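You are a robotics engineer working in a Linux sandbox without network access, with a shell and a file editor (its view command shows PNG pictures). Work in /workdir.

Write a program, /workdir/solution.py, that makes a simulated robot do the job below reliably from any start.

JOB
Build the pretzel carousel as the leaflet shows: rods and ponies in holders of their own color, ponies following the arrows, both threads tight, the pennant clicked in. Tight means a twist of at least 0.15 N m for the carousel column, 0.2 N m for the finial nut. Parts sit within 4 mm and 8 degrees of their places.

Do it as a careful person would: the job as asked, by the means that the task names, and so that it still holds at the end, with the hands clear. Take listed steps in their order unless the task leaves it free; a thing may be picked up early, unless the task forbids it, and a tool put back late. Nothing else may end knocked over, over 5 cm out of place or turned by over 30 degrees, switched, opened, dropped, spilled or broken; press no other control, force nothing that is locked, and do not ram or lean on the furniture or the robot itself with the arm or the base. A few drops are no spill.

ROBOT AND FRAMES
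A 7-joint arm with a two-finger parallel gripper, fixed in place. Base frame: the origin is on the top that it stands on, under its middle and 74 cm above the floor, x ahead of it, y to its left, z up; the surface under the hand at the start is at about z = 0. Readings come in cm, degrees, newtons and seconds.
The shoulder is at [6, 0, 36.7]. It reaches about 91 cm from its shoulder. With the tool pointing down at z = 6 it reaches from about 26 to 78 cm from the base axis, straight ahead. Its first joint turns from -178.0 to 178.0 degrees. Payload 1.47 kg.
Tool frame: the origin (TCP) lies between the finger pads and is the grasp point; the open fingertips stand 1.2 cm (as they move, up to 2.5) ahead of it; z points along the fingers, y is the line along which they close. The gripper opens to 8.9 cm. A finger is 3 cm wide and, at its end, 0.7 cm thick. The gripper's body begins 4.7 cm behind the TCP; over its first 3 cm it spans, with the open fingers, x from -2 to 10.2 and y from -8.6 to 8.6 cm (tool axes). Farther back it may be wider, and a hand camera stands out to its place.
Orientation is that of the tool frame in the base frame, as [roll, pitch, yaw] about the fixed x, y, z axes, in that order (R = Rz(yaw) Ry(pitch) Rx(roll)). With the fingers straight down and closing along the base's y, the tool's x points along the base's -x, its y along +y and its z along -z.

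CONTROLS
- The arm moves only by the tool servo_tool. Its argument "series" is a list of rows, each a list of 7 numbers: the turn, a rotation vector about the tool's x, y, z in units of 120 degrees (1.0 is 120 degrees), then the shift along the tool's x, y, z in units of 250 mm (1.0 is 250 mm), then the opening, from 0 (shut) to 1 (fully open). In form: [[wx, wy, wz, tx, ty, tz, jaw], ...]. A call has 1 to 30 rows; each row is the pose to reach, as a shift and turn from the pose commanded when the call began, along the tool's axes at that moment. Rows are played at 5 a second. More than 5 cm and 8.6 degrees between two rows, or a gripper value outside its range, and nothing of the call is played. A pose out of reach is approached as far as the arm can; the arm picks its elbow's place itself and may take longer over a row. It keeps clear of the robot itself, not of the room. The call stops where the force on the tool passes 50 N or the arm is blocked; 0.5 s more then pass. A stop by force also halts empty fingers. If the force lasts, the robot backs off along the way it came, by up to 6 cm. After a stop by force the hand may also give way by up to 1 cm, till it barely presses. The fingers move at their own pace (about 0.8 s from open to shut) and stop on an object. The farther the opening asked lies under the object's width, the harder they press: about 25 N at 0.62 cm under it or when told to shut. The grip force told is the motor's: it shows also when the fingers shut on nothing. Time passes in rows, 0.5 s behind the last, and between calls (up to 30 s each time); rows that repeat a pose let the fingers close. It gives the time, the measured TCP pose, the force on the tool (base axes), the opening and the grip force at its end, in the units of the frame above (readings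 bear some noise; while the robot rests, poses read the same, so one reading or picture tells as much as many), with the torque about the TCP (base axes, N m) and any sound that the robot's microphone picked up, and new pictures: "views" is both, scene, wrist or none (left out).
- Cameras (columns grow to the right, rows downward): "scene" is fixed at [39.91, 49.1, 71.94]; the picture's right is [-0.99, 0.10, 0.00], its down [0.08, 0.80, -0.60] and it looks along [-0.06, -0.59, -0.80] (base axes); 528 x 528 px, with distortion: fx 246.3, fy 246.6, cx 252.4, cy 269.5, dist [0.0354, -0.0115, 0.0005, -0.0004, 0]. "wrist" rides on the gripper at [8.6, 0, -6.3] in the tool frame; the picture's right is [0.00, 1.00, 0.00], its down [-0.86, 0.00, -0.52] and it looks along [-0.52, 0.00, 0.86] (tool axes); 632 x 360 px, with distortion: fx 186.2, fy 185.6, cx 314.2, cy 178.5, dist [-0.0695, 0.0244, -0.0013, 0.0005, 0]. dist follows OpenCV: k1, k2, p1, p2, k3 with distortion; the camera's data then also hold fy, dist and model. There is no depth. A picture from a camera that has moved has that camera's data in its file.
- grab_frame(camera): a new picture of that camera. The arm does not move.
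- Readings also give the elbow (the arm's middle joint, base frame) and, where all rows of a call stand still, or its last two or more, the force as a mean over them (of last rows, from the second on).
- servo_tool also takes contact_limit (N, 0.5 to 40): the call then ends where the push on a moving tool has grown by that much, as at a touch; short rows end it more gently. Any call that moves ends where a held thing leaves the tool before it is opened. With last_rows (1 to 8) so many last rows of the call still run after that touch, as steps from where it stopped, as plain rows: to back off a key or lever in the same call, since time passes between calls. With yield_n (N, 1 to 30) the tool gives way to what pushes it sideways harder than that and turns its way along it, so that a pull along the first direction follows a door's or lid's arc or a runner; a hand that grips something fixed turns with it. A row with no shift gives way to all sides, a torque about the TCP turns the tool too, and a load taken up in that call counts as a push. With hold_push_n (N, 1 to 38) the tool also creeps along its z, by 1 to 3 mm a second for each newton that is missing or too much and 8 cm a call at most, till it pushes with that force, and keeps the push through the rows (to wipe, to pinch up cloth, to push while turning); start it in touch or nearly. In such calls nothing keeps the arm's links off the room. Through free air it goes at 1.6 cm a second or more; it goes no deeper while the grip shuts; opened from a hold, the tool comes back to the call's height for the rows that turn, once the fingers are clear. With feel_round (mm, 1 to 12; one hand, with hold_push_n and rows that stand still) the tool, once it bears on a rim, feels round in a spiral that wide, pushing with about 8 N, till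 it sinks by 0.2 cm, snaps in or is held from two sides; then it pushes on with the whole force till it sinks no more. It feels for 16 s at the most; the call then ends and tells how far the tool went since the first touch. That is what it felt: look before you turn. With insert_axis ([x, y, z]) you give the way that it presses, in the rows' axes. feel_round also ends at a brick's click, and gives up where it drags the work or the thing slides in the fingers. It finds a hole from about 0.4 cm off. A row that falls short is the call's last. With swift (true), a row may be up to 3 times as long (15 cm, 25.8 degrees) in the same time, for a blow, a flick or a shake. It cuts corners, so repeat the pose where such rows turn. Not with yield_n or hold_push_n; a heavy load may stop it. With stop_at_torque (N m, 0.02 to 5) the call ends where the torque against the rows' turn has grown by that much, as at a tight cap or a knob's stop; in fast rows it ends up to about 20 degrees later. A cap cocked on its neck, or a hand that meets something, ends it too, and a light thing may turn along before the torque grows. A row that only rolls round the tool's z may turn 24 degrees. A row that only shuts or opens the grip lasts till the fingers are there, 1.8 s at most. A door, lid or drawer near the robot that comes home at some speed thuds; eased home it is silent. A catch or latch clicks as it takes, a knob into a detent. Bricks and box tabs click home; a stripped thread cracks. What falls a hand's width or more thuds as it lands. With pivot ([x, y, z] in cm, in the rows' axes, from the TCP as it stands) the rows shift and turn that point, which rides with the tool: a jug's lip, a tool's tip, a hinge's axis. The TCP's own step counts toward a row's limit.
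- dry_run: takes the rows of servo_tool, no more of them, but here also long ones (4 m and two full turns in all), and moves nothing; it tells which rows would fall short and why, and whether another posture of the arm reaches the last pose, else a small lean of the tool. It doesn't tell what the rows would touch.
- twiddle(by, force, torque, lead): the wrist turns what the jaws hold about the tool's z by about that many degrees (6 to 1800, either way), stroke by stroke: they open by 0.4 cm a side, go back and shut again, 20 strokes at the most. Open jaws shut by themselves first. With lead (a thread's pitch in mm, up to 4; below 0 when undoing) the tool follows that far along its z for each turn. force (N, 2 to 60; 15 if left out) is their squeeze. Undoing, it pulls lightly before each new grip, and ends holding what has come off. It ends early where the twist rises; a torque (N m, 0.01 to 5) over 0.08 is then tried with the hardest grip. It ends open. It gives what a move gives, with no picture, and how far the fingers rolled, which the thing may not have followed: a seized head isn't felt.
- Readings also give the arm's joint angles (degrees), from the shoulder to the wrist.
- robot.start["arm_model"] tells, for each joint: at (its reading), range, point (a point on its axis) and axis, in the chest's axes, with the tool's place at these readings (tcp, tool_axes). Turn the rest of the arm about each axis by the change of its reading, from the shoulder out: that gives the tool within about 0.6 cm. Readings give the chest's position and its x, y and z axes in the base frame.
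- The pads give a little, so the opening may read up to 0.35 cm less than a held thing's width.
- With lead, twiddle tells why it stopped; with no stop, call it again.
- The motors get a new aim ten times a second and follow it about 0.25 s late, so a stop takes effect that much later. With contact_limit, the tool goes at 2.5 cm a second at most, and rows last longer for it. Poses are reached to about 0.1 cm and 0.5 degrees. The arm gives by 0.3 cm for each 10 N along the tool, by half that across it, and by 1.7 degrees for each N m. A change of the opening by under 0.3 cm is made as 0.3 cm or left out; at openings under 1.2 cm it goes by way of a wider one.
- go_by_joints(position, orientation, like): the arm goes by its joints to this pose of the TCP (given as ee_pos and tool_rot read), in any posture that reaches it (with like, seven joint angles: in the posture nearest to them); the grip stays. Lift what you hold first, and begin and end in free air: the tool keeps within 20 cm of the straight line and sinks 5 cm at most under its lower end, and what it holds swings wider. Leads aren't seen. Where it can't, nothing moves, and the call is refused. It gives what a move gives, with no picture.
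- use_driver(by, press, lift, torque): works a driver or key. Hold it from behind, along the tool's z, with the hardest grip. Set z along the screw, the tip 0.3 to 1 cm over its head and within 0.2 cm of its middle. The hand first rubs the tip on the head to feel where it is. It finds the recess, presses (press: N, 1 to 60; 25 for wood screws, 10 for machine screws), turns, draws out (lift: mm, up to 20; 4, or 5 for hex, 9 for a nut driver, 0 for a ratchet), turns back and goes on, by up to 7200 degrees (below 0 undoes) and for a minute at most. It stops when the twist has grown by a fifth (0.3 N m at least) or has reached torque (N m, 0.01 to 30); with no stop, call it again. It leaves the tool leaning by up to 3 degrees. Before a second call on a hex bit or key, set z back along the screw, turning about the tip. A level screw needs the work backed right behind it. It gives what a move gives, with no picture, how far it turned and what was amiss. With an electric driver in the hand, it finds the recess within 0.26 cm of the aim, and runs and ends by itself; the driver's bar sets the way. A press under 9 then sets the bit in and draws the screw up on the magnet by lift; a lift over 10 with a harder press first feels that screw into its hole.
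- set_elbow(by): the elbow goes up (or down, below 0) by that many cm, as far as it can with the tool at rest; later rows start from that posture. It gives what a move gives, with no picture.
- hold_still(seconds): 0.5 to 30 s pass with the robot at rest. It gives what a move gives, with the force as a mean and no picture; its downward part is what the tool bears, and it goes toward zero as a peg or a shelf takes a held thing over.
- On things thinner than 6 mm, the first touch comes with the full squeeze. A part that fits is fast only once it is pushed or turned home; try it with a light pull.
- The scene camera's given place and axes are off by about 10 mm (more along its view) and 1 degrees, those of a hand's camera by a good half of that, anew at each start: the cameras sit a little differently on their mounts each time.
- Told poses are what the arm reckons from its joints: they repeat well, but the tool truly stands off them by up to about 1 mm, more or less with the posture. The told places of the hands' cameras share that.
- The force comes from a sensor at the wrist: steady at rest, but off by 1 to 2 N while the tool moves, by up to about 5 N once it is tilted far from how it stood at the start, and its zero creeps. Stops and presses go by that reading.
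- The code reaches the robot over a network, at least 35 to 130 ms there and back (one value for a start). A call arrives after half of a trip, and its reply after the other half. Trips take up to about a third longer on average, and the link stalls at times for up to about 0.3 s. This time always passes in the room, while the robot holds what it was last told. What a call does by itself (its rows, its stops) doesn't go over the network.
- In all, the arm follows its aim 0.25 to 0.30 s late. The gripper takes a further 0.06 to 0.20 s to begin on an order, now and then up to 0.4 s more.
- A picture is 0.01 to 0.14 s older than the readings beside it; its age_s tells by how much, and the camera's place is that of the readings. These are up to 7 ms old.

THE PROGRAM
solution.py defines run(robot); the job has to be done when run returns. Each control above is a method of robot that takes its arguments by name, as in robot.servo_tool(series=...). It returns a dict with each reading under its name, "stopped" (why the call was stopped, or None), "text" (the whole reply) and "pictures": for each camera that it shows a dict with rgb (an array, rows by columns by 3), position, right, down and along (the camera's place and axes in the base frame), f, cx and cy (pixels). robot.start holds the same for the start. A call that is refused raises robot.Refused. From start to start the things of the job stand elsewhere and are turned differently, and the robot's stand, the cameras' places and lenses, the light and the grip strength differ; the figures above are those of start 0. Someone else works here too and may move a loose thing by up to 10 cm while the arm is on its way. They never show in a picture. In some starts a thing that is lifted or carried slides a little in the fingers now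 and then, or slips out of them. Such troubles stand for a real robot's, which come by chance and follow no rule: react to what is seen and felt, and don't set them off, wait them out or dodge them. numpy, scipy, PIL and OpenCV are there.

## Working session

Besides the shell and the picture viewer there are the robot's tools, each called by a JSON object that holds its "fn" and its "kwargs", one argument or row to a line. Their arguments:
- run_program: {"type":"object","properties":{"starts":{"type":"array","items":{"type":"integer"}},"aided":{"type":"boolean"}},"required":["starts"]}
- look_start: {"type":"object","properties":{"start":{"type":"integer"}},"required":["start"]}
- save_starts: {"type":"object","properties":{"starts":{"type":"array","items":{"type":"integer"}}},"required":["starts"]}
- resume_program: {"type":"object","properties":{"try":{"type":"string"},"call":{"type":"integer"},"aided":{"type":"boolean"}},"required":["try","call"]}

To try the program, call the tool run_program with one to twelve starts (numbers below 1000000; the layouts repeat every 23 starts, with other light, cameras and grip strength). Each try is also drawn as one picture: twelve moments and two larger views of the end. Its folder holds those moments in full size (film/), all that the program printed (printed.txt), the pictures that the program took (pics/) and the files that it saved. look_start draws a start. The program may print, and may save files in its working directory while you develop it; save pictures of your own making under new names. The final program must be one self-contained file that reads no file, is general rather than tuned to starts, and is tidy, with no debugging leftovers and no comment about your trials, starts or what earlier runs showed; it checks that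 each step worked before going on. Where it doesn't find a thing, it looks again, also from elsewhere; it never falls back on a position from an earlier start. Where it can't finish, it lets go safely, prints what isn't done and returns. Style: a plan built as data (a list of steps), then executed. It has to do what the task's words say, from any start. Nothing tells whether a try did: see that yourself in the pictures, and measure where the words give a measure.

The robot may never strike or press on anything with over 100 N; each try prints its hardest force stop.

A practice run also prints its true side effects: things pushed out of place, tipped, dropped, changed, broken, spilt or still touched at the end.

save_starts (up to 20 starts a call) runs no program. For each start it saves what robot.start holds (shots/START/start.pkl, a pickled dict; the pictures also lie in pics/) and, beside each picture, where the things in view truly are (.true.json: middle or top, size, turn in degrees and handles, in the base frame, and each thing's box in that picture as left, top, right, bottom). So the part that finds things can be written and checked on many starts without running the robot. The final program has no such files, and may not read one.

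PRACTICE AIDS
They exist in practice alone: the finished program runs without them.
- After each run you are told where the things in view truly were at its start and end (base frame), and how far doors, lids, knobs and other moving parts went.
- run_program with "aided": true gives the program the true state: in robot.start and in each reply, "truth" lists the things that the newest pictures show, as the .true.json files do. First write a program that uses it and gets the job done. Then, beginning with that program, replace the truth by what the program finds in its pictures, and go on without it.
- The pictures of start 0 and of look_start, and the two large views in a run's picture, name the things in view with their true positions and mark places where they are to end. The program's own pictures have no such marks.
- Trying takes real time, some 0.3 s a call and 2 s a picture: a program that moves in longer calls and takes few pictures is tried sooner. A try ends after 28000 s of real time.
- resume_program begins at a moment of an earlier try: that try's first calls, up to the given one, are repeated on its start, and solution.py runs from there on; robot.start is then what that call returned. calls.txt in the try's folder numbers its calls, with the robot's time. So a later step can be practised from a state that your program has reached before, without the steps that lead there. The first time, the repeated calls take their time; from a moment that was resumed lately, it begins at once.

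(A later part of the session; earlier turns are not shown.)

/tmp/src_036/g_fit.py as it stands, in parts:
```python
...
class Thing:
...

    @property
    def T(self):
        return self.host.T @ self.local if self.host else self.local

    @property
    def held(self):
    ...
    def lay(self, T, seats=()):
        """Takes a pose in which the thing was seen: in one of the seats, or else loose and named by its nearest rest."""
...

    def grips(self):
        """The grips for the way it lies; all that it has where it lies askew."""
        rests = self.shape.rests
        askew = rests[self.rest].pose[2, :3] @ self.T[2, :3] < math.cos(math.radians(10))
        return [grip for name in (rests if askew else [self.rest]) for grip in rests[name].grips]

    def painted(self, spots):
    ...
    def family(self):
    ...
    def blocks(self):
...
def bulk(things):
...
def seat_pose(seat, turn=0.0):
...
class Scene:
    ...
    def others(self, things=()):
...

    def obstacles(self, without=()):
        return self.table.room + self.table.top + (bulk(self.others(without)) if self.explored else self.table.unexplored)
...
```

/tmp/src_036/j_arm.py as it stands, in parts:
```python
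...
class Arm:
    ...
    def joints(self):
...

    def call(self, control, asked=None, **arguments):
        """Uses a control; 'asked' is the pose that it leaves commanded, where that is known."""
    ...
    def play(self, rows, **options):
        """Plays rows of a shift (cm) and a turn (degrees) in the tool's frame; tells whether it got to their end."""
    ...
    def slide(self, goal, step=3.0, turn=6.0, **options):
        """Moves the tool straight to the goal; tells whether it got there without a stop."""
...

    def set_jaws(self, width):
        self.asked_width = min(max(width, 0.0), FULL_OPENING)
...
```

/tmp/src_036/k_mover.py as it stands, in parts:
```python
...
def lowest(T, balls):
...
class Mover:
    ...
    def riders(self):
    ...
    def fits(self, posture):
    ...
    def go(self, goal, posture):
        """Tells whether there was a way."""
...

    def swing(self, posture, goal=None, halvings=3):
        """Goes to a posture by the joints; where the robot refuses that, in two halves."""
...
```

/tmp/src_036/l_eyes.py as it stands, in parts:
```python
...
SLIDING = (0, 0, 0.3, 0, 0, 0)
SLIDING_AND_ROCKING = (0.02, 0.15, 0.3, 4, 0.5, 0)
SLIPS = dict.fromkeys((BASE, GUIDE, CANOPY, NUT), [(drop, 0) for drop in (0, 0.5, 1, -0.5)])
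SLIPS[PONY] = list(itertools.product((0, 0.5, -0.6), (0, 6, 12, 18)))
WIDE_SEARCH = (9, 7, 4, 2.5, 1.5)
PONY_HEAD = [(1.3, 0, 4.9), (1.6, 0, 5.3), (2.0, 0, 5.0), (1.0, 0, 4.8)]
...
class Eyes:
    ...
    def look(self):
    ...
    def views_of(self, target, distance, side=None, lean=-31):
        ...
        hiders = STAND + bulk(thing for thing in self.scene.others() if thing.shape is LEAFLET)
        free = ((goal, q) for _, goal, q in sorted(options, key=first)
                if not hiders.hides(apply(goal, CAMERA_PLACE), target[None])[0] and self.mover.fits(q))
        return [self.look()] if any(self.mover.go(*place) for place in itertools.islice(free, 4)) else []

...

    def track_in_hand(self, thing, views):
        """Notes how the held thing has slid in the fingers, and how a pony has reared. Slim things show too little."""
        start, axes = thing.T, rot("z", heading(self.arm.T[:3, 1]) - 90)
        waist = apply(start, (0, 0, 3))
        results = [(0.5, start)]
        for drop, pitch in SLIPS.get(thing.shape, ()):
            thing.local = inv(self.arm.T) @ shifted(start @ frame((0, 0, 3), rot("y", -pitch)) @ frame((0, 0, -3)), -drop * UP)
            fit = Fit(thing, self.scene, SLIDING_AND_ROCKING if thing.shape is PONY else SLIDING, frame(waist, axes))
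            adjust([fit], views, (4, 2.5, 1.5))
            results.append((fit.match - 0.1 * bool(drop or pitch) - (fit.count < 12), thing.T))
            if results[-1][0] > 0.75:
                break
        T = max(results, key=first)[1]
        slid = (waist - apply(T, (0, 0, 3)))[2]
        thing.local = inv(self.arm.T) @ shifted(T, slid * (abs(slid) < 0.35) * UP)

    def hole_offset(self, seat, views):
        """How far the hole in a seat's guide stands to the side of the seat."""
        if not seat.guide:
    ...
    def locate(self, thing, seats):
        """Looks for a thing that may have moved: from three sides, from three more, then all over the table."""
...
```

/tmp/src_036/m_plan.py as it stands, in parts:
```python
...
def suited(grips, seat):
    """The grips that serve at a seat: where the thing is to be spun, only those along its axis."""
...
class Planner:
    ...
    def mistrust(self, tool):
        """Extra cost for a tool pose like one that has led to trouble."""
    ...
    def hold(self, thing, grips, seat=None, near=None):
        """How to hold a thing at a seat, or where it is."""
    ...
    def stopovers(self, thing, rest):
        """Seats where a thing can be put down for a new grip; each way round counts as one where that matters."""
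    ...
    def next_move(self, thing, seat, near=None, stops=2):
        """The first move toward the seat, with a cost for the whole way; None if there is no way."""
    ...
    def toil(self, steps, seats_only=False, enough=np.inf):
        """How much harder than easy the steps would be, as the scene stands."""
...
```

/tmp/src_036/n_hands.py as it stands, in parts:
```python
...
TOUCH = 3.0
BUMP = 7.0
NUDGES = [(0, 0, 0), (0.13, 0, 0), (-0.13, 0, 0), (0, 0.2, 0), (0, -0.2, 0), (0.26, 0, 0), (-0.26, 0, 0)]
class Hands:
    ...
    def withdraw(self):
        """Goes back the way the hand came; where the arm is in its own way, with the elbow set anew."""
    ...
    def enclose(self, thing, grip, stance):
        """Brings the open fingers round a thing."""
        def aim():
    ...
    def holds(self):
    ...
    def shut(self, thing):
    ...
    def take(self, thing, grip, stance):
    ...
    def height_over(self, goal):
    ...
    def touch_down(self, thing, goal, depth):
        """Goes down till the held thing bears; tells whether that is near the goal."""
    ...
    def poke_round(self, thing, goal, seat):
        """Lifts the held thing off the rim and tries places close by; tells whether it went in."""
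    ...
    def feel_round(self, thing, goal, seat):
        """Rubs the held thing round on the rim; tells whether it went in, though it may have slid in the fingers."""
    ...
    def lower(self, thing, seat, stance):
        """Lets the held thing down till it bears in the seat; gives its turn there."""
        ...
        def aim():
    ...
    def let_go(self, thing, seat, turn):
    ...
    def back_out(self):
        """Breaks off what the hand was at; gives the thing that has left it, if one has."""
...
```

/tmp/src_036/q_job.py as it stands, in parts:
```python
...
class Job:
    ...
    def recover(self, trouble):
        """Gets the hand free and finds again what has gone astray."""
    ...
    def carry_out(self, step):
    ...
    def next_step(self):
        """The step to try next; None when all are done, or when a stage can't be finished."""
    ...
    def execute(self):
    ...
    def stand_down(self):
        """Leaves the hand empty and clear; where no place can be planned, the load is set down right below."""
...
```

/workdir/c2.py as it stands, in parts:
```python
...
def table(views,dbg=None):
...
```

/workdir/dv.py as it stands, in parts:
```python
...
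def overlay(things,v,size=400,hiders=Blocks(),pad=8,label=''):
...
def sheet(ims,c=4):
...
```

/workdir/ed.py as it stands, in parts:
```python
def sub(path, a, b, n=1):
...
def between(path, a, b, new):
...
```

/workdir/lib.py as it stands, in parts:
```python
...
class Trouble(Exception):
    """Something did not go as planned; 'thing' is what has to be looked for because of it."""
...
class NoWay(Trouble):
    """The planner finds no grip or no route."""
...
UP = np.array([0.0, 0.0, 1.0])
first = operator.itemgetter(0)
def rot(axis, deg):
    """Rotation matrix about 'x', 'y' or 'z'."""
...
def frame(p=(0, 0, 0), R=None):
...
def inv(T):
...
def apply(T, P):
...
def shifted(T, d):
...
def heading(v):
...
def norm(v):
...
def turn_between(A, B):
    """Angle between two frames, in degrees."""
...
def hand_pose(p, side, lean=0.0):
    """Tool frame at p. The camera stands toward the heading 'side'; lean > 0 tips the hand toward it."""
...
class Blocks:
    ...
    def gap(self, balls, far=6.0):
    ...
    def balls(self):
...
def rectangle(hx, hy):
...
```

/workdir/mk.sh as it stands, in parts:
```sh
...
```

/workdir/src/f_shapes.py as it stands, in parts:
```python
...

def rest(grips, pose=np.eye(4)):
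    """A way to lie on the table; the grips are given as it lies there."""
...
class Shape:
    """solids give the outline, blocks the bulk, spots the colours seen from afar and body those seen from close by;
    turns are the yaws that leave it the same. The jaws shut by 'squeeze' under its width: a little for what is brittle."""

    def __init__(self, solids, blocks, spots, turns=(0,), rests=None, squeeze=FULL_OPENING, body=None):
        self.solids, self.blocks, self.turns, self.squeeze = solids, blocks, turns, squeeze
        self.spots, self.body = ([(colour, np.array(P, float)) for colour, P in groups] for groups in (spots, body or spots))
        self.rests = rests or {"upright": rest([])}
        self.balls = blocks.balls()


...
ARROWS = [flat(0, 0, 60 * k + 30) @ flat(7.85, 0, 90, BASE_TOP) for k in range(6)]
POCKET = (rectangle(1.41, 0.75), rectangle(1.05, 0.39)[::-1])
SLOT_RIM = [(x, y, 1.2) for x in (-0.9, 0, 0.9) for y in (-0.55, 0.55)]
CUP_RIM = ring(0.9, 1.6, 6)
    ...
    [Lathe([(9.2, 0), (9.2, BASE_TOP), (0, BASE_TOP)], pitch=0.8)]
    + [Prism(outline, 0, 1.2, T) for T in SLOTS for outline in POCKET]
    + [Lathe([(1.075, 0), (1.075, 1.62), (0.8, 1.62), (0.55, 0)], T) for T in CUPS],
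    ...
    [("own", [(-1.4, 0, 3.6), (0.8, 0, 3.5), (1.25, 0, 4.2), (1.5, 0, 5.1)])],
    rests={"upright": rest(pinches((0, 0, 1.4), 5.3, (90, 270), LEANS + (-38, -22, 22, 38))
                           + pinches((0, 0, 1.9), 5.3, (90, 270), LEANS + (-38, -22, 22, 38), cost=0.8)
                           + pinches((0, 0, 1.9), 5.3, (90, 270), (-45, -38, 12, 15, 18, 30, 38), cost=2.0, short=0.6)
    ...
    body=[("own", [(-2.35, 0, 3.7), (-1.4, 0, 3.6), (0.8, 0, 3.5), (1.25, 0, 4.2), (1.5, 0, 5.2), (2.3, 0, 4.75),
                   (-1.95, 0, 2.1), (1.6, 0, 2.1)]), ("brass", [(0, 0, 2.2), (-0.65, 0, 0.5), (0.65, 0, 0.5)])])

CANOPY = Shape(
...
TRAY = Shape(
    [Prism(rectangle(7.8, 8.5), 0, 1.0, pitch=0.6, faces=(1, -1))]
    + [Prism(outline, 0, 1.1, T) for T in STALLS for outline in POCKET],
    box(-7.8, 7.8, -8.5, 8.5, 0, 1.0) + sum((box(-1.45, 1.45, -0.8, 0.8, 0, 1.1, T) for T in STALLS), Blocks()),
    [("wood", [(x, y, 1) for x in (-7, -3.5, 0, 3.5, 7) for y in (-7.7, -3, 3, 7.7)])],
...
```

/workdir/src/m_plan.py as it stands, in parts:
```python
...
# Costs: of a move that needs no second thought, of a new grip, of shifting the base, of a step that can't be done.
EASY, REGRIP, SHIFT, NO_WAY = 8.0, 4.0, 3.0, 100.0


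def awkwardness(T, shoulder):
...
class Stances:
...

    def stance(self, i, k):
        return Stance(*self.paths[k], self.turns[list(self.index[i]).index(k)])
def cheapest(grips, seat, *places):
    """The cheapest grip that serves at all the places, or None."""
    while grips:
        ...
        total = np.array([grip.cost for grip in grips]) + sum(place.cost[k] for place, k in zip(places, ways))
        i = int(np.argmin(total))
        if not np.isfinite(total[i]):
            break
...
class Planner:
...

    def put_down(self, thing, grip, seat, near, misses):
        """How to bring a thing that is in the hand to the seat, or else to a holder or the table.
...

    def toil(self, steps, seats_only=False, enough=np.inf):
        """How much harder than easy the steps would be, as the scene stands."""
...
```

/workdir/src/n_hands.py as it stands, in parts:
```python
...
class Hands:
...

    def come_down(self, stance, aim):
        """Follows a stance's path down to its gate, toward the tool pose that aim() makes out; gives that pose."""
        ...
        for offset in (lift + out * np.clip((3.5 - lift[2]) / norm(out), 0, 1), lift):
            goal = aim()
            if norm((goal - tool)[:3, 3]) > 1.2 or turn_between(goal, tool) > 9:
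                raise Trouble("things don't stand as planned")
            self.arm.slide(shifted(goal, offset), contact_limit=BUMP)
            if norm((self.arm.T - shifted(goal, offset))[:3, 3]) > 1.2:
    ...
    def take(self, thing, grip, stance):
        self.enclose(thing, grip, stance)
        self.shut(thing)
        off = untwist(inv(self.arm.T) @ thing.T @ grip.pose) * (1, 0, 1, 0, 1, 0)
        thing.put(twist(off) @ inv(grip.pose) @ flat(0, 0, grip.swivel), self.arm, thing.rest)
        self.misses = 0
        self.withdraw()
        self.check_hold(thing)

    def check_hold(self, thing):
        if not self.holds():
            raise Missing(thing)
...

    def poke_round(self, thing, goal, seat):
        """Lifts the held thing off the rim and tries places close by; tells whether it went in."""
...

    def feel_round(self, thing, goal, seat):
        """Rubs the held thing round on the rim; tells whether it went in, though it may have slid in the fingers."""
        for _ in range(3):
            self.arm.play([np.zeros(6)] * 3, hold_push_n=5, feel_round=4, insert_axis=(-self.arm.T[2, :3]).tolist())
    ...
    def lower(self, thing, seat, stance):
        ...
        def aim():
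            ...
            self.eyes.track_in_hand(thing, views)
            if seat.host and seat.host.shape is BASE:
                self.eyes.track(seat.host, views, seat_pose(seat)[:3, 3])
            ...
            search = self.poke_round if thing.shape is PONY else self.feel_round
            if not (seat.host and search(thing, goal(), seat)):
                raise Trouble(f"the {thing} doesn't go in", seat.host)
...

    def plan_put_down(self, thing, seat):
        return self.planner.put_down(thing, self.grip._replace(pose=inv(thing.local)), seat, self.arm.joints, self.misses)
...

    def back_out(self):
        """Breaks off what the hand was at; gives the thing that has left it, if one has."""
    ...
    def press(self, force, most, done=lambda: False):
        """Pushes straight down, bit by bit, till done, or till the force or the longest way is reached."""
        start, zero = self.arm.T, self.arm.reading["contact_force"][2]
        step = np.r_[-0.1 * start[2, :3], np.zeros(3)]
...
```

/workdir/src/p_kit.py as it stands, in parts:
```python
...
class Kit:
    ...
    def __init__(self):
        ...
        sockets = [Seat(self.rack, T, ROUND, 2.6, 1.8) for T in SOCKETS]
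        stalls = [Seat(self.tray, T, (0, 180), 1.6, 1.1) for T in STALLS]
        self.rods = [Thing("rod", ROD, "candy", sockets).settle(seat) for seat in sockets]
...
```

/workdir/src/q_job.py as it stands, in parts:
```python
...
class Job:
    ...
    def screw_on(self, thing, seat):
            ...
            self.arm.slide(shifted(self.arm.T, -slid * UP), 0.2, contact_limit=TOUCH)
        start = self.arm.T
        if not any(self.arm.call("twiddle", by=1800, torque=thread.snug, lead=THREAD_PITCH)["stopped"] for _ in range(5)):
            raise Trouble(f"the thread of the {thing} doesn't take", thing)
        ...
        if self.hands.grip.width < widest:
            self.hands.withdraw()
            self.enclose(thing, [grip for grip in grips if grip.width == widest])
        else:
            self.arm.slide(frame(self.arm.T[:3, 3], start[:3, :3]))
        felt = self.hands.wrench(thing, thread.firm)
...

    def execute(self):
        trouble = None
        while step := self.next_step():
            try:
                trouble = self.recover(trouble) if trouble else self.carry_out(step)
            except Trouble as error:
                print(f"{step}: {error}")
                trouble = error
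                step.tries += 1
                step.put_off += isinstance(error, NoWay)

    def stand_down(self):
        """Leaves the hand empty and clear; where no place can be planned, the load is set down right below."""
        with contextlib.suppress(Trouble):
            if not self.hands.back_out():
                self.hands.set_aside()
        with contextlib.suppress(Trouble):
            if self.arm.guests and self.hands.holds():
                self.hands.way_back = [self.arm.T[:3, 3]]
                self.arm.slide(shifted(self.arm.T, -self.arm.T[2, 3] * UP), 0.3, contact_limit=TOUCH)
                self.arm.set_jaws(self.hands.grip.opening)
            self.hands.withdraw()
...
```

```bash
cd /workdir && cat > e1.py <<'E'
from ed import *
sub('f_shapes.py','''POCKET = (rectangle(1.41, 0.75), rectangle(1.05, 0.39)[::-1])
''','''POCKET = rectangle(1.05, 0.39)[::-1]
''')
sub('f_shapes.py','for outline in POCKET]','for outline in (rectangle(1.41, 0.75), POCKET)]')
sub('f_shapes.py','''    [Prism(rectangle(7.8, 8.5), 0, 1.0, pitch=0.6, faces=(1, -1))]
    + [Prism(outline, 0, 1.1, T) for T in STALLS for outline in POCKET],''','''    [Prism(rectangle(7.77, 8.42), 0, 0.9, pitch=0.6, faces=(1, -1))]
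    + [Prism(outline, -0.1, 0.91, T) for T in STALLS for outline in (rectangle(1.34, 0.68), POCKET)],''')
sub('f_shapes.py','box(-7.8, 7.8, -8.5, 8.5, 0, 1.0) + sum((box(-1.45, 1.45, -0.8, 0.8, 0, 1.1, T)','box(-7.8, 7.8, -8.5, 8.5, 0, 0.95) + sum((box(-1.4, 1.4, -0.72, 0.72, 0, 0.95, T)')
sub('p_kit.py','(0, 180), 1.6, 1.1)','(0, 180), 1.6, 0.95)')
sub('f_shapes.py','''pinches((0, 0, 1.4), 5.3, (90, 270), LEANS + (-38, -22, 22, 38))
                           + pinches((0, 0, 1.9), 5.3, (90, 270), LEANS + (-38, -22, 22, 38), cost=0.8)''','''pinches((0, 0, 1.9), 5.3, (90, 270), LEANS + (-38, -22, 22, 38))
                           + pinches((0, 0, 1.4), 5.3, (90, 270), LEANS + (-38, -22, 22, 38), cost=0.8)''')
sub('f_shapes.py','''def rest(grips''','''def snatches(contacts, width, closing, angles, cost=0.0):
    """Rough grips from all round the y axis of the turn 'closing', with the fingertips just past the points of contact."""
    grips = []
    for angle, flip, depth, aside in itertools.product(angles, (0, 180), (0, 0.25, 0.9), (0, 0.6, -0.6)):
        R = closing @ rot("y", angle) @ rot("z", flip)
        P = np.array(contacts) @ R
        place = (P[:, 0].mean() + aside, P[:, 1].mean(), P[:, 2].max() + depth - tip_reach(width))
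        grips.append(Grip(frame(R @ place, R), width, round(width + 1.2, 1), cost + abs(aside) + 0.5 / (depth + 0.25)))
    return grips


def rest(grips''')
sub('f_shapes.py','''    turns are the yaws that leave it the same. The jaws shut by 'squeeze' under its width: a little for what is brittle."""

    def __init__(self, solids, blocks, spots, turns=(0,), rests=None, squeeze=FULL_OPENING, body=None):
        self.solids, self.blocks, self.turns, self.squeeze = solids, blocks, turns, squeeze''','''    turns are the yaws that leave it the same. The jaws shut by 'squeeze' under its width: a little for what is brittle.
    The rough grips serve to pick it up however it has fallen."""

    def __init__(self, solids, blocks, spots, turns=(0,), rests=None, squeeze=FULL_OPENING, body=None, rough=()):
        self.solids, self.blocks, self.turns, self.squeeze = solids, blocks, turns, squeeze''')
sub('f_shapes.py','''        self.balls = blocks.balls()
''','''        self.rough = rough or [grip for way in self.rests.values() for grip in way.grips]
        self.balls = blocks.balls()
''')
sub('f_shapes.py','''("brass", [(0, 0, 2.2), (-0.65, 0, 0.5), (0.65, 0, 0.5)])])
''','''("brass", [(0, 0, 2.2), (-0.65, 0, 0.5), (0.65, 0, 0.5)])],
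    rough=snatches([(2.65, 0, 4.7), (2.65, 0, 4.6), (-2.65, 0, 3.4), (-2.65, 0, 2.5)], 5.3, rot("z", 90), ROUND)
    + snatches([(-2.4, 0, 0), (-0.5, 0, 4.3)], 4.3, rot("x", 90), (-15, 0, 15, 165, 180, 195), 1.0)
    + snatches([(1, 0, -1.9), (-1, 0, 0.5)], 2.0, rot("z", 90), (75, 90, 105, 255, 270, 285), 1.0)
    + snatches([(-0.8, 0, 3.6), (0.4, 0, 4.2), (0.4, 0, 3.0)], 0.8, np.eye(3), ROUND))
''')
sub('g_fit.py','''    def grips(self):
        """The grips for the way it lies; all that it has where it lies askew."""
        rests = self.shape.rests
        askew = rests[self.rest].pose[2, :3] @ self.T[2, :3] < math.cos(math.radians(10))
        return [grip for name in (rests if askew else [self.rest]) for grip in rests[name].grips]
''','''    def grips(self):
        """The grips for the way it lies; none where it lies askew."""
        pose, grips = self.shape.rests[self.rest]
        return grips if pose[2, :3] @ self.T[2, :3] > math.cos(math.radians(10)) else []
''')
# planner
sub('m_plan.py','''    def stance(self, i, k):''','''    def joints(self, ways):
        return np.array([self.postures[k][0][1] if self.postures[k] else np.zeros(7) for k in ways])

    def stance(self, i, k):''')
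sub('m_plan.py','''    """The cheapest grip that serves at all the places, or None."""''','''    """The cheapest grip that serves at all the places, or None. A long swing between them counts against it."""''')
sub('m_plan.py','''        i = int(np.argmin(total))
''','''        swings = np.diff([place.joints(k) for place, k in zip(places, ways)], axis=0)
        i = int(np.argmin(total + np.linalg.norm(swings, axis=2).sum(axis=0) / 90))
''')
between('m_plan.py','    def put_down(','    def toil(','''    def snatch(self, thing, near):
        """How to pick a loose thing up roughly; the move has no seat."""
        if thing.host or (thing.grips() and self.scene.roomy(thing)):
            return None
        return self.hold(thing, [grip for grip in thing.shape.rough if (thing.T @ grip.pose)[2, 2] < -0.3], near=near)

    def put_down(self, thing, grip, seat, near, misses):
        """How to bring a thing that is in the hand to the seat, or else to a holder or the table. After every two
        misses one more of these is passed over; for a pony also the stalls, which are as tight as the slots."""
        choices = [[seat] if seat and suited([grip], seat) else [], self.stopovers(thing, "upright")]
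        choices += [self.stopovers(thing, rest) for rest in thing.shape.rests if rest != "upright"]
        places = itertools.chain(*choices[misses // 2 * (1 + (thing.shape is PONY)):])
        return next(filter(None, (self.hold(thing, [grip], place, near) for place in places)), None)

    def lay_downs(self, thing, riders, near):
        """Tool poses and postures that hold a thing over the bare table as nearly at rest as they can, the best first."""
        name = list(thing.shape.rests)[-1]
        ups = np.array([rest.pose[2, :3] for key, rest in thing.shape.rests.items() if key != "upright"] or [UP])
        spots = itertools.islice(self.scene.spots(thing, self.motion.kin.shoulder, name), 0, 5, 2)
        tools = [hand_pose(seat.pose[:3, 3], side, lean) @ frame(R=rot("x", roll))
                 for seat, side, lean, roll in itertools.product(spots, ROUND[::2], LEANS[:5], (0, -20, 20))]
        tools = [shifted(tool, (HOVER - lowest(tool, riders)) * UP) for tool in tools]
        options = [(strain + self.mistrust(tool) + norm(q - near) / 100 - 12 * max(ups @ (tool @ thing.local)[2, :3])
                    + 2 * lowest(tool @ thing.local, thing.shape.balls), tool, q)
                   for tool, postures in zip(tools, self.motion.postures(tools)) for strain, q in postures]
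        return [option[1:] for option in sorted(options, key=first)]

''')
sub('m_plan.py','''8.0, 4.0, 3.0, 100.0
''','''8.0, 4.0, 3.0, 100.0
HOVER = 4.5
''')
sub('g_fit.py','''    def obstacles(self''','''    def roomy(self, thing):
        """Whether a thing lies well away from all else."""
        return (self.table.room + bulk(self.others(thing.family()))).gap(moved_balls(thing.T, thing.shape.balls)) > 5

    def obstacles(self''')
# mover
sub('k_mover.py','''    def swing(self, posture''','''    def go_to_any(self, places):
        """Goes to the first of the places (tool pose, posture) that is free and has a way; tells whether one had."""
        return any(self.go(*place) for place in itertools.islice((place for place in places if self.fits(place[1])), 4))

    def swing(self, posture''')
sub('l_eyes.py','''        free = ((goal, q) for _, goal, q in sorted(options, key=first)
                if not hiders.hides(apply(goal, CAMERA_PLACE), target[None])[0] and self.mover.fits(q))
        return [self.look()] if any(self.mover.go(*place) for place in itertools.islice(free, 4)) else []''','''        places = ((goal, q) for _, goal, q in sorted(options, key=first) if not hiders.hides(apply(goal, CAMERA_PLACE), target[None])[0])
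        return [self.look()] if self.mover.go_to_any(places) else []''')
# arm
sub('j_arm.py','''    def set_jaws(''','''    def roll(self, angle):
        """Turns the last joint by an angle, the long way round if need be."""
        self.play(np.linspace(np.zeros(6), (0, 0, 0, 0, 0, angle), 2 + int(abs(angle) / 13)))

    def set_jaws(''')
sub('q_job.py','''        start = self.arm.T
''','''        start, roll = self.arm.T, self.arm.joints[6]
''')
sub('q_job.py','''            self.arm.slide(frame(self.arm.T[:3, 3], start[:3, :3]))''','''            self.arm.roll(roll - self.arm.joints[6])''')
between('q_job.py','    def execute(','    def stand_down(','''    def execute(self):
        while step := self.next_step():
            try:
                self.carry_out(step)
            except Trouble as trouble:
                print(f"{step}: {trouble}")
                step.tries += 1
                step.put_off += isinstance(trouble, NoWay)
                try:
                    self.recover(trouble)
                except Trouble as further:
                    print(f"{step}: {further}")
                    step.tries += 1
                    step.put_off += 1

''')
# hands
sub('n_hands.py','''        self.enclose(thing, grip, stance)
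        self.shut(thing)
        off =''','''        self.enclose(thing, grip, stance)
        start, unloaded = self.arm.T, self.arm.force[2]
        self.shut(thing)
        if thing.host and thing.host.shape in (RACK, TRAY):
            self.arm.slide(frame(self.way_back[0], self.arm.asked[:3, :3]), 1.2)
            if unloaded - self.arm.force[2] > 1.5:
                self.arm.slide(start, 0.4, contact_limit=BUMP)
                raise Trouble(f"the {thing} is stuck in the {thing.host}", thing)
            del self.way_back[0]
        off =''')
sub('n_hands.py','inv(self.arm.T) @ thing.T @ grip.pose) * (1, 0, 1, 0, 1, 0)','inv(gripped) @ thing.T @ grip.pose) * (1, 0, 1, 0, 1, 0)')
sub('n_hands.py','''        start, unloaded = self.arm.T, self.arm.force[2]
        self.shut(thing)
''','''        unloaded = self.arm.force[2]
        self.shut(thing)
        gripped = self.arm.T
''')
sub('n_hands.py','self.arm.slide(start, 0.4, contact_limit=BUMP)','self.arm.slide(gripped, 0.4, contact_limit=BUMP)')
sub('j_arm.py','''    def call(self''','''    @property
    def force(self):
        return np.array(self.reading["contact_force"], float)

    def call(self''')
sub('n_hands.py','''self.arm.reading["contact_force"]''','self.arm.force',9)
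between('n_hands.py','    def poke_round(','    def feel_round(','''    def poke_round(self, thing, aim, seat):
        """Lifts the held thing off the rim and tries places close by; tells whether it went in."""
        for nudge in NUDGES:
            self.arm.slide(shifted(self.arm.asked, 0.5 * UP))
            target = shifted(self.checked(aim()), seat_pose(seat)[:3, :3] @ nudge)
            self.arm.slide(shifted(target, max(self.height_over(target), seat.depth + 0.3) * UP), contact_limit=BUMP)
            if self.touch_down(thing, target, seat.depth):
                return True
        return False

''')
sub('n_hands.py','''    def feel_round(self, thing, goal, seat):
        """Rubs the held thing round on the rim; tells whether it went in, though it may have slid in the fingers."""
''','''    def feel_round(self, thing, aim, seat):
        """Rubs the held thing round on the rim; tells whether it went in, though it may have slid in the fingers."""
        goal = aim()
''')
sub('n_hands.py','search(thing, goal(), seat)','search(thing, aim, seat)')
sub('n_hands.py','''            goal = aim()
            if norm((goal - tool)[:3, 3]) > 1.2 or turn_between(goal, tool) > 9:
                raise Trouble("things don't stand as planned")
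''','''            goal = self.checked(aim())
''')
sub('n_hands.py','''    def come_down(''','''    def checked(self, goal):
        """The goal, provided it is near enough to the one that was planned for."""
        if norm((goal - self.last_aim)[:3, 3]) > 1.2 or turn_between(goal, self.last_aim) > 9:
            raise Trouble("things don't stand as planned")
        return goal

    def come_down(''')
sub('n_hands.py','if seat.host and seat.host.shape is BASE:','if seat.host and seat.host.shape in (BASE, TRAY):')
between('n_hands.py','    def plan_put_down(','    def back_out(','''    def lay_down(self, thing):
        """Lays the held thing on the bare table, however it is held, and looks how it has come to lie."""
        if not self.mover.go_to_any(self.planner.lay_downs(thing, self.mover.riders(), self.arm.joints)):
            raise NoWay(f"there is no place for the {thing}")
        self.last_aim, self.way_back = self.arm.T, [self.arm.T[:3, 3] + 2 * UP]
        self.release_below()
        self.eyes.locate(thing, [])

    def release_below(self):
        """Goes straight down till the hand or its load bears, lets go there and withdraws."""
        self.arm.slide(shifted(self.arm.T, -self.arm.T[2, 3] * UP), 0.4, contact_limit=TOUCH)
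        self.arm.set_jaws(self.grip.opening)
        for thing in self.arm.guests[:]:
            thing.lay(thing.T)
        self.withdraw()

    def plan_put_down(self, thing, seat):
        return self.planner.put_down(thing, self.grip._replace(pose=inv(thing.local)), seat, self.arm.joints, self.misses)

    def bring(self, thing, seat):
        """Takes a thing to its seat, by way of other places where it needs a new grip. Ends with it still held."""
        self.set_aside(keep=thing)
        for _ in range(5):
            if thing.held:
                move = self.plan_put_down(thing, seat)
            else:
                move = self.planner.next_move(thing, seat, self.arm.joints) or self.planner.snatch(thing, self.arm.joints)
                if not move:
                    break
                self.take(thing, move.grip, move.stances[0])
            if move and move.seat is seat:
                return self.lower(thing, seat, move.stances[-1])
            self.put_away(thing, move)
        raise NoWay(f"no grip serves for the {thing}")

    def put_away(self, thing, move):
        """Puts the held thing into the move's seat, or on the table where there is none."""
        if move and move.seat:
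            self.let_go(thing, move.seat, self.lower(thing, move.seat, move.stances[-1]))
        else:
            self.lay_down(thing)

    def set_aside(self, keep=None):
        """Frees the hand of what it holds."""
        for thing in [thing for thing in self.arm.guests if thing is not keep]:
            self.put_away(thing, self.plan_put_down(thing, None))

''')
between('q_job.py','''            if self.arm.guests and self.hands.holds():''','''            self.hands.withdraw()


def run''','''            if self.arm.guests and self.hands.holds():
                self.hands.way_back = [self.arm.T[:3, 3]]
                self.hands.release_below()
''')
E
python3 e1.py && sh mk.sh && python3 -c "import lib; print(len(lib.PONY.rough))" && sed -n '/def stand_down/,/^def run/p' src/q_job.py
```

```text
1080
    def stand_down(self):
        """Leaves the hand empty and clear; where no place can be planned, the load is set down right below."""
        with contextlib.suppress(Trouble):
            if not self.hands.back_out():
                self.hands.set_aside()
        with contextlib.suppress(Trouble):
            if self.arm.guests and self.hands.holds():
                self.hands.way_back = [self.arm.T[:3, 3]]
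                self.hands.release_below()
            self.hands.withdraw()


def run(robot):
```

```bash
cd /workdir && cat > e1.py <<'E'
from ed import *
sub('f_shapes.py','def snatches(contacts, width, closing, angles, cost=0.0):','def snatches(contacts, width, closing, angles, asides=(0,), cost=0.0):')
sub('f_shapes.py','(0, 0.25, 0.9), (0, 0.6, -0.6))','(0, 0.25, 0.9), asides)')
sub('f_shapes.py','5.3, rot("z", 90), ROUND)','5.3, rot("z", 90), ROUND, (0, 0.4, -0.4))')
sub('f_shapes.py','[(-2.4, 0, 0), (-0.5, 0, 4.3)], 4.3, rot("x", 90), (-15, 0, 15, 165, 180, 195), 1.0)','[(-2.3, 0, 0), (-0.5, 0, 4.3)], 4.3, rot("x", 90), (-15, 0, 15, 165, 180, 195), cost=1.0)')
sub('f_shapes.py','[(1, 0, -1.9), (-1, 0, 0.5)], 2.0, rot("z", 90), (75, 90, 105, 255, 270, 285), 1.0)','[(1, 0, -1.1), (-1, 0, 0.5)], 2.0, rot("z", 90), (75, 90, 105, 255, 270, 285), cost=1.0)')
sub('m_plan.py','if thing.host or (thing.grips() and self.scene.roomy(thing)):','if thing.host or (thing.grips() and (len(thing.shape.rests) == 1 or self.scene.roomy(thing))):')
sub('n_hands.py','''            del self.way_back[0]
''','')
sub('n_hands.py','thing.host.shape in (RACK, TRAY):','thing.host.shape is TRAY:')
sub('l_eyes.py','''SLIPS = dict.fromkeys((BASE, GUIDE, CANOPY, NUT), [(drop, 0) for drop in (0, 0.5, 1, -0.5)])
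SLIPS[PONY] = list(itertools.product((0, 0.5, -0.6), (0, 6, 12, 18)))
''','''SLIDING_AND_ROLLING = (0.15, 0.15, 0.4, 4, 5, 0)

# How a thing may have moved in the fingers, the likeliest first: drop, pitch, roll, the spread of the fit and a handicap.
SLIPS = dict.fromkeys((BASE, GUIDE, CANOPY, NUT), [(drop, 0, 0, SLIDING, 0.1 * bool(drop)) for drop in (0, 0.5, 1, -0.5)])
SLIPS[PONY] = [(drop, pitch, 0, SLIDING_AND_ROCKING, 0.1 * bool(drop or pitch))
               for drop, pitch in itertools.product((0, 0.5, -0.6), (0, 6, 12, 18))]
SLIPS[PONY] += [(drop, pitch, roll, SLIDING_AND_ROLLING, 0.2)
                for roll, drop, pitch in itertools.product((0, 12, -12, 25, -25, 38, -38), (0, -1), (0, 10))]
''')
between('l_eyes.py','    def track_in_hand(','    def hole_offset(','''    def track_in_hand(self, thing, views):
        """Notes how the held thing has slid in the fingers, and how a pony has turned. Slim things show too little."""
        start, waist = thing.T, frame((0, 0, 3.3))
        about = frame((start @ waist)[:3, 3], rot("z", heading(self.arm.T[:3, 1]) - 90))
        results = [(0.45, start)]
        for drop, pitch, roll, spread, handicap in SLIPS.get(thing.shape, ()):
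            turned = start @ waist @ frame(R=rot("y", -pitch) @ rot("x", roll)) @ inv(waist)
            thing.local = inv(self.arm.T) @ shifted(turned, -drop * UP)
            fit = Fit(thing, self.scene, spread, about)
            adjust([fit], views, (4, 2.5, 1.5))
            results.append((fit.match - handicap - (fit.count < 12), thing.T))
            if max(results, key=first)[0] > 0.85 - handicap:
                break
        T = max(results, key=first)[1]
        slid = ((start - T) @ waist)[2, 3]
        thing.local = inv(self.arm.T) @ shifted(T, slid * (abs(slid) < 0.35) * UP)

''')
E
python3 e1.py && sh mk.sh && sed -i 's/^E0=.*/E0=devrun.load(rdir("033","3")[0]+"\/s062.pkl"); E0.scene.things=[]/' t_hand2.py && python3 t_hand2.py 2>&1 | tail -32; python3 - <<'E'
import re,glob,numpy as np
D=[]
for f in glob.glob('/workdir/runs/03[3-6]_*/log.txt'):
    L=[l for l in open(f) if re.match(r'\d+ servo',l)]
    R=[(float(re.search(r' w ([\d.]+)',l)[1]),eval(re.search(r'F (\[.*?\])',l)[1])[2],float(re.search(r' d([\d.]+)',l)[1])) for l in L]
    for a,b,c in zip(R,R[1:],R[2:]):
        if 6.3<a[0]<6.6 and 5<b[0]<5.5 and b[2]==0 and 1.5<c[2]<1.7: D.append(a[1]-c[1])
D=np.array(D); print(len(D),D.mean(),D.std(),np.sort(D)[-6:])
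E
```

```text
033_start22 118 [-0.02  0.   -0.58] tilt 15/16 [-0. -0.  0.]
033_start22 119 [-0.06  0.07 -1.12] tilt 0/12 [ 0.  0. -0.]
033_start22 120 [ 0.02  0.07 -1.15] tilt 0/12 [-0. -0.  0.]
/033_start3 78 [-0.05  0.08 -0.53] tilt 15/20 [-0. -0. -0.]
035_start16 16 [ 0.09 -0.18  0.7 ] tilt 0/7 [ 0. -0.  0.]
035_start16 17 [ 0.09 -0.18  0.7 ] tilt 0/7 [ 0. -0.  0.]
035_start16 18 [ 0.14 -0.17  0.76] tilt 0/7 [ 0.  0. -0.]
035_start16 19 [ 0.1  -0.12  0.7 ] tilt 0/7 [ 0.  0. -0.]
035_start16 20 [ 0.14 -0.18  0.67] tilt 0/6 [ 0.  0. -0.]
035_start16 91 [ 0.16 -0.12  0.7 ] tilt 1/8 [-0. -0. -0.]
035_start16 92 [ 0.08 -0.11  0.45] tilt 1/10 [-0. -0. -0.]
/035_start2 31 [0.01 0.12 0.  ] tilt 4/8 [ 0. -4. -0.]
/035_start2 33 [0.02 0.15 0.65] tilt 0/8 [ 0. -0.  0.]
/035_start4 16 [0.11 0.05 0.3 ] tilt 0/3 [-0.  0. -0.]
/035_start4 17 [0.12 0.05 0.3 ] tilt 0/3 [-0.  0. -0.]
/035_start4 18 [0.11 0.04 0.27] tilt 0/3 [-0.  0.  0.]
/035_start4 19 [0.16 0.09 0.27] tilt 0/3 [-0.  0. -0.]
/035_start4 84 [ 0.1  -0.1  -0.43] tilt 2/2 [ 0. -2. -0.]
/035_start4 85 [ 0.07 -0.05 -0.43] tilt 0/1 [ 0. -2.  0.]
/035_start4 86 [ 0.11 -0.11 -0.45] tilt 1/1 [-0. -3.  0.]
/035_start5 30 [ 0.1  -0.12  0.22] tilt 4/7 [-0. -4.  0.]
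/035_start5 31 [ 0.1  -0.11  0.22] tilt 4/7 [-0. -4.  0.]
/035_start5 32 [ 0.05 -0.09  0.21] tilt 4/7 [-0. -4.  0.]
/035_start5 33 [ 0.01 -0.09  0.27] tilt 2/6 [ 0. -5. -0.]
/035_start5 34 [-0.03 -0.05  0.2 ] tilt 0/8 [-0. -5. -0.]
/035_start5 78 [ 0.03 -0.09 -0.35] tilt 2/2 [-0. -2.  0.]
/035_start5 79 [ 0.02 -0.09 -0.35] tilt 2/2 [-0. -2.  0.]
/035_start5 80 [-0.02 -0.1  -0.37] tilt 2/2 [-0. -2. -0.]
/035_start5 81 [ 0.06 -0.1  -0.36] tilt 0/1 [-0. -2. -0.]
255 0.17s
126 [ 0.03 -0.   -0.04  0.18  0.9 ] [0.07 0.07 0.11 0.57 0.77]
129 [ 0.01  0.01  0.03 -1.37 11.21] [0.07 0.08 0.27 5.87 7.27]
242 0.2487603305785124 0.2187929707421418 [0.6 0.7 0.7 0.7 0.9 1.4]
```

```bash
cd /workdir && sed -i 's/self.arm.force\[2\] > 1.5/self.arm.force[2] > 1.15/' src/n_hands.py && sh mk.sh && cat > t_x.py <<'E'
from t_hand2 import *
import lib
adj=lib.adjust; M=[]
def a2(fits,*a,**k):
    o=adj(fits,*a,**k); M.append((round(fits[0].match,2),fits[0].count,fits[0].thing.T)); return o
lib.adjust=a2
ims=[]
for key in (('035_start16',16),('033_start22',119),('035_start5',30),('035_start2',33),('035_start4',16),('035_start4',84),('033_start22',118),('033_start3',78)):
    c=[c for c in C if c[0].endswith(key[0]) and c[1]==key[1]][0]; M.clear(); r=run(c); t=r[5]
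    b=max(range(len(M)),key=lambda i:M[i][0]); T=M[b][2]; x=[x for x in r[4].pic['truth'] if x['name']==c[3]+' pony' and norm(x['centre']-E0.arm.T[:3,3])<4][0]
    print(key,len(M),'best',b,M[b][:2],'first',M[0][:2],'err',(apply(T,(0,0,3))-x['centre']).round(2),'tilt %.0f/%d'%(np.degrees(np.arccos(T[2,2])),x['tilt']))
    t.local=inv(E0.arm.T)@T; ims.append(overlay([t],r[4],310,label=str(key)))
sheet(ims,4)
E
python3 t_x.py
```

```text
('035_start16', 16) 40 best 5 (np.float64(0.36), 78) first (np.float64(0.17), 77) err [-0.19 -0.    0.14] tilt 4/7
('033_start22', 119) 40 best 15 (np.float64(0.64), 72) first (np.float64(0.18), 73) err [ 0.18 -0.04 -0.09] tilt 13/12
('035_start5', 30) 40 best 4 (np.float64(0.66), 77) first (np.float64(0.37), 73) err [-0.13 -0.06 -0.11] tilt 4/7
('035_start2', 33) 40 best 5 (np.float64(0.54), 78) first (np.float64(0.32), 77) err [-0.    0.15 -0.03] tilt 6/8
('035_start4', 16) 40 best 4 (np.float64(0.67), 78) first (np.float64(0.58), 78) err [-0.11 -0.04 -0.04] tilt 0/3
('035_start4', 84) 40 best 9 (np.float64(0.65), 71) first (np.float64(0.37), 70) err [-0.12  0.1  -0.09] tilt 2/2
('033_start22', 118) 40 best 9 (np.float64(0.51), 72) first (np.float64(0.23), 73) err [-0.12  0.09  0.07] tilt 18/16
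('033_start3', 78) 40 best 10 (np.float64(0.51), 72) first (np.float64(0.24), 70) err [ 0.09 -0.01  0.05] tilt 20/20
```

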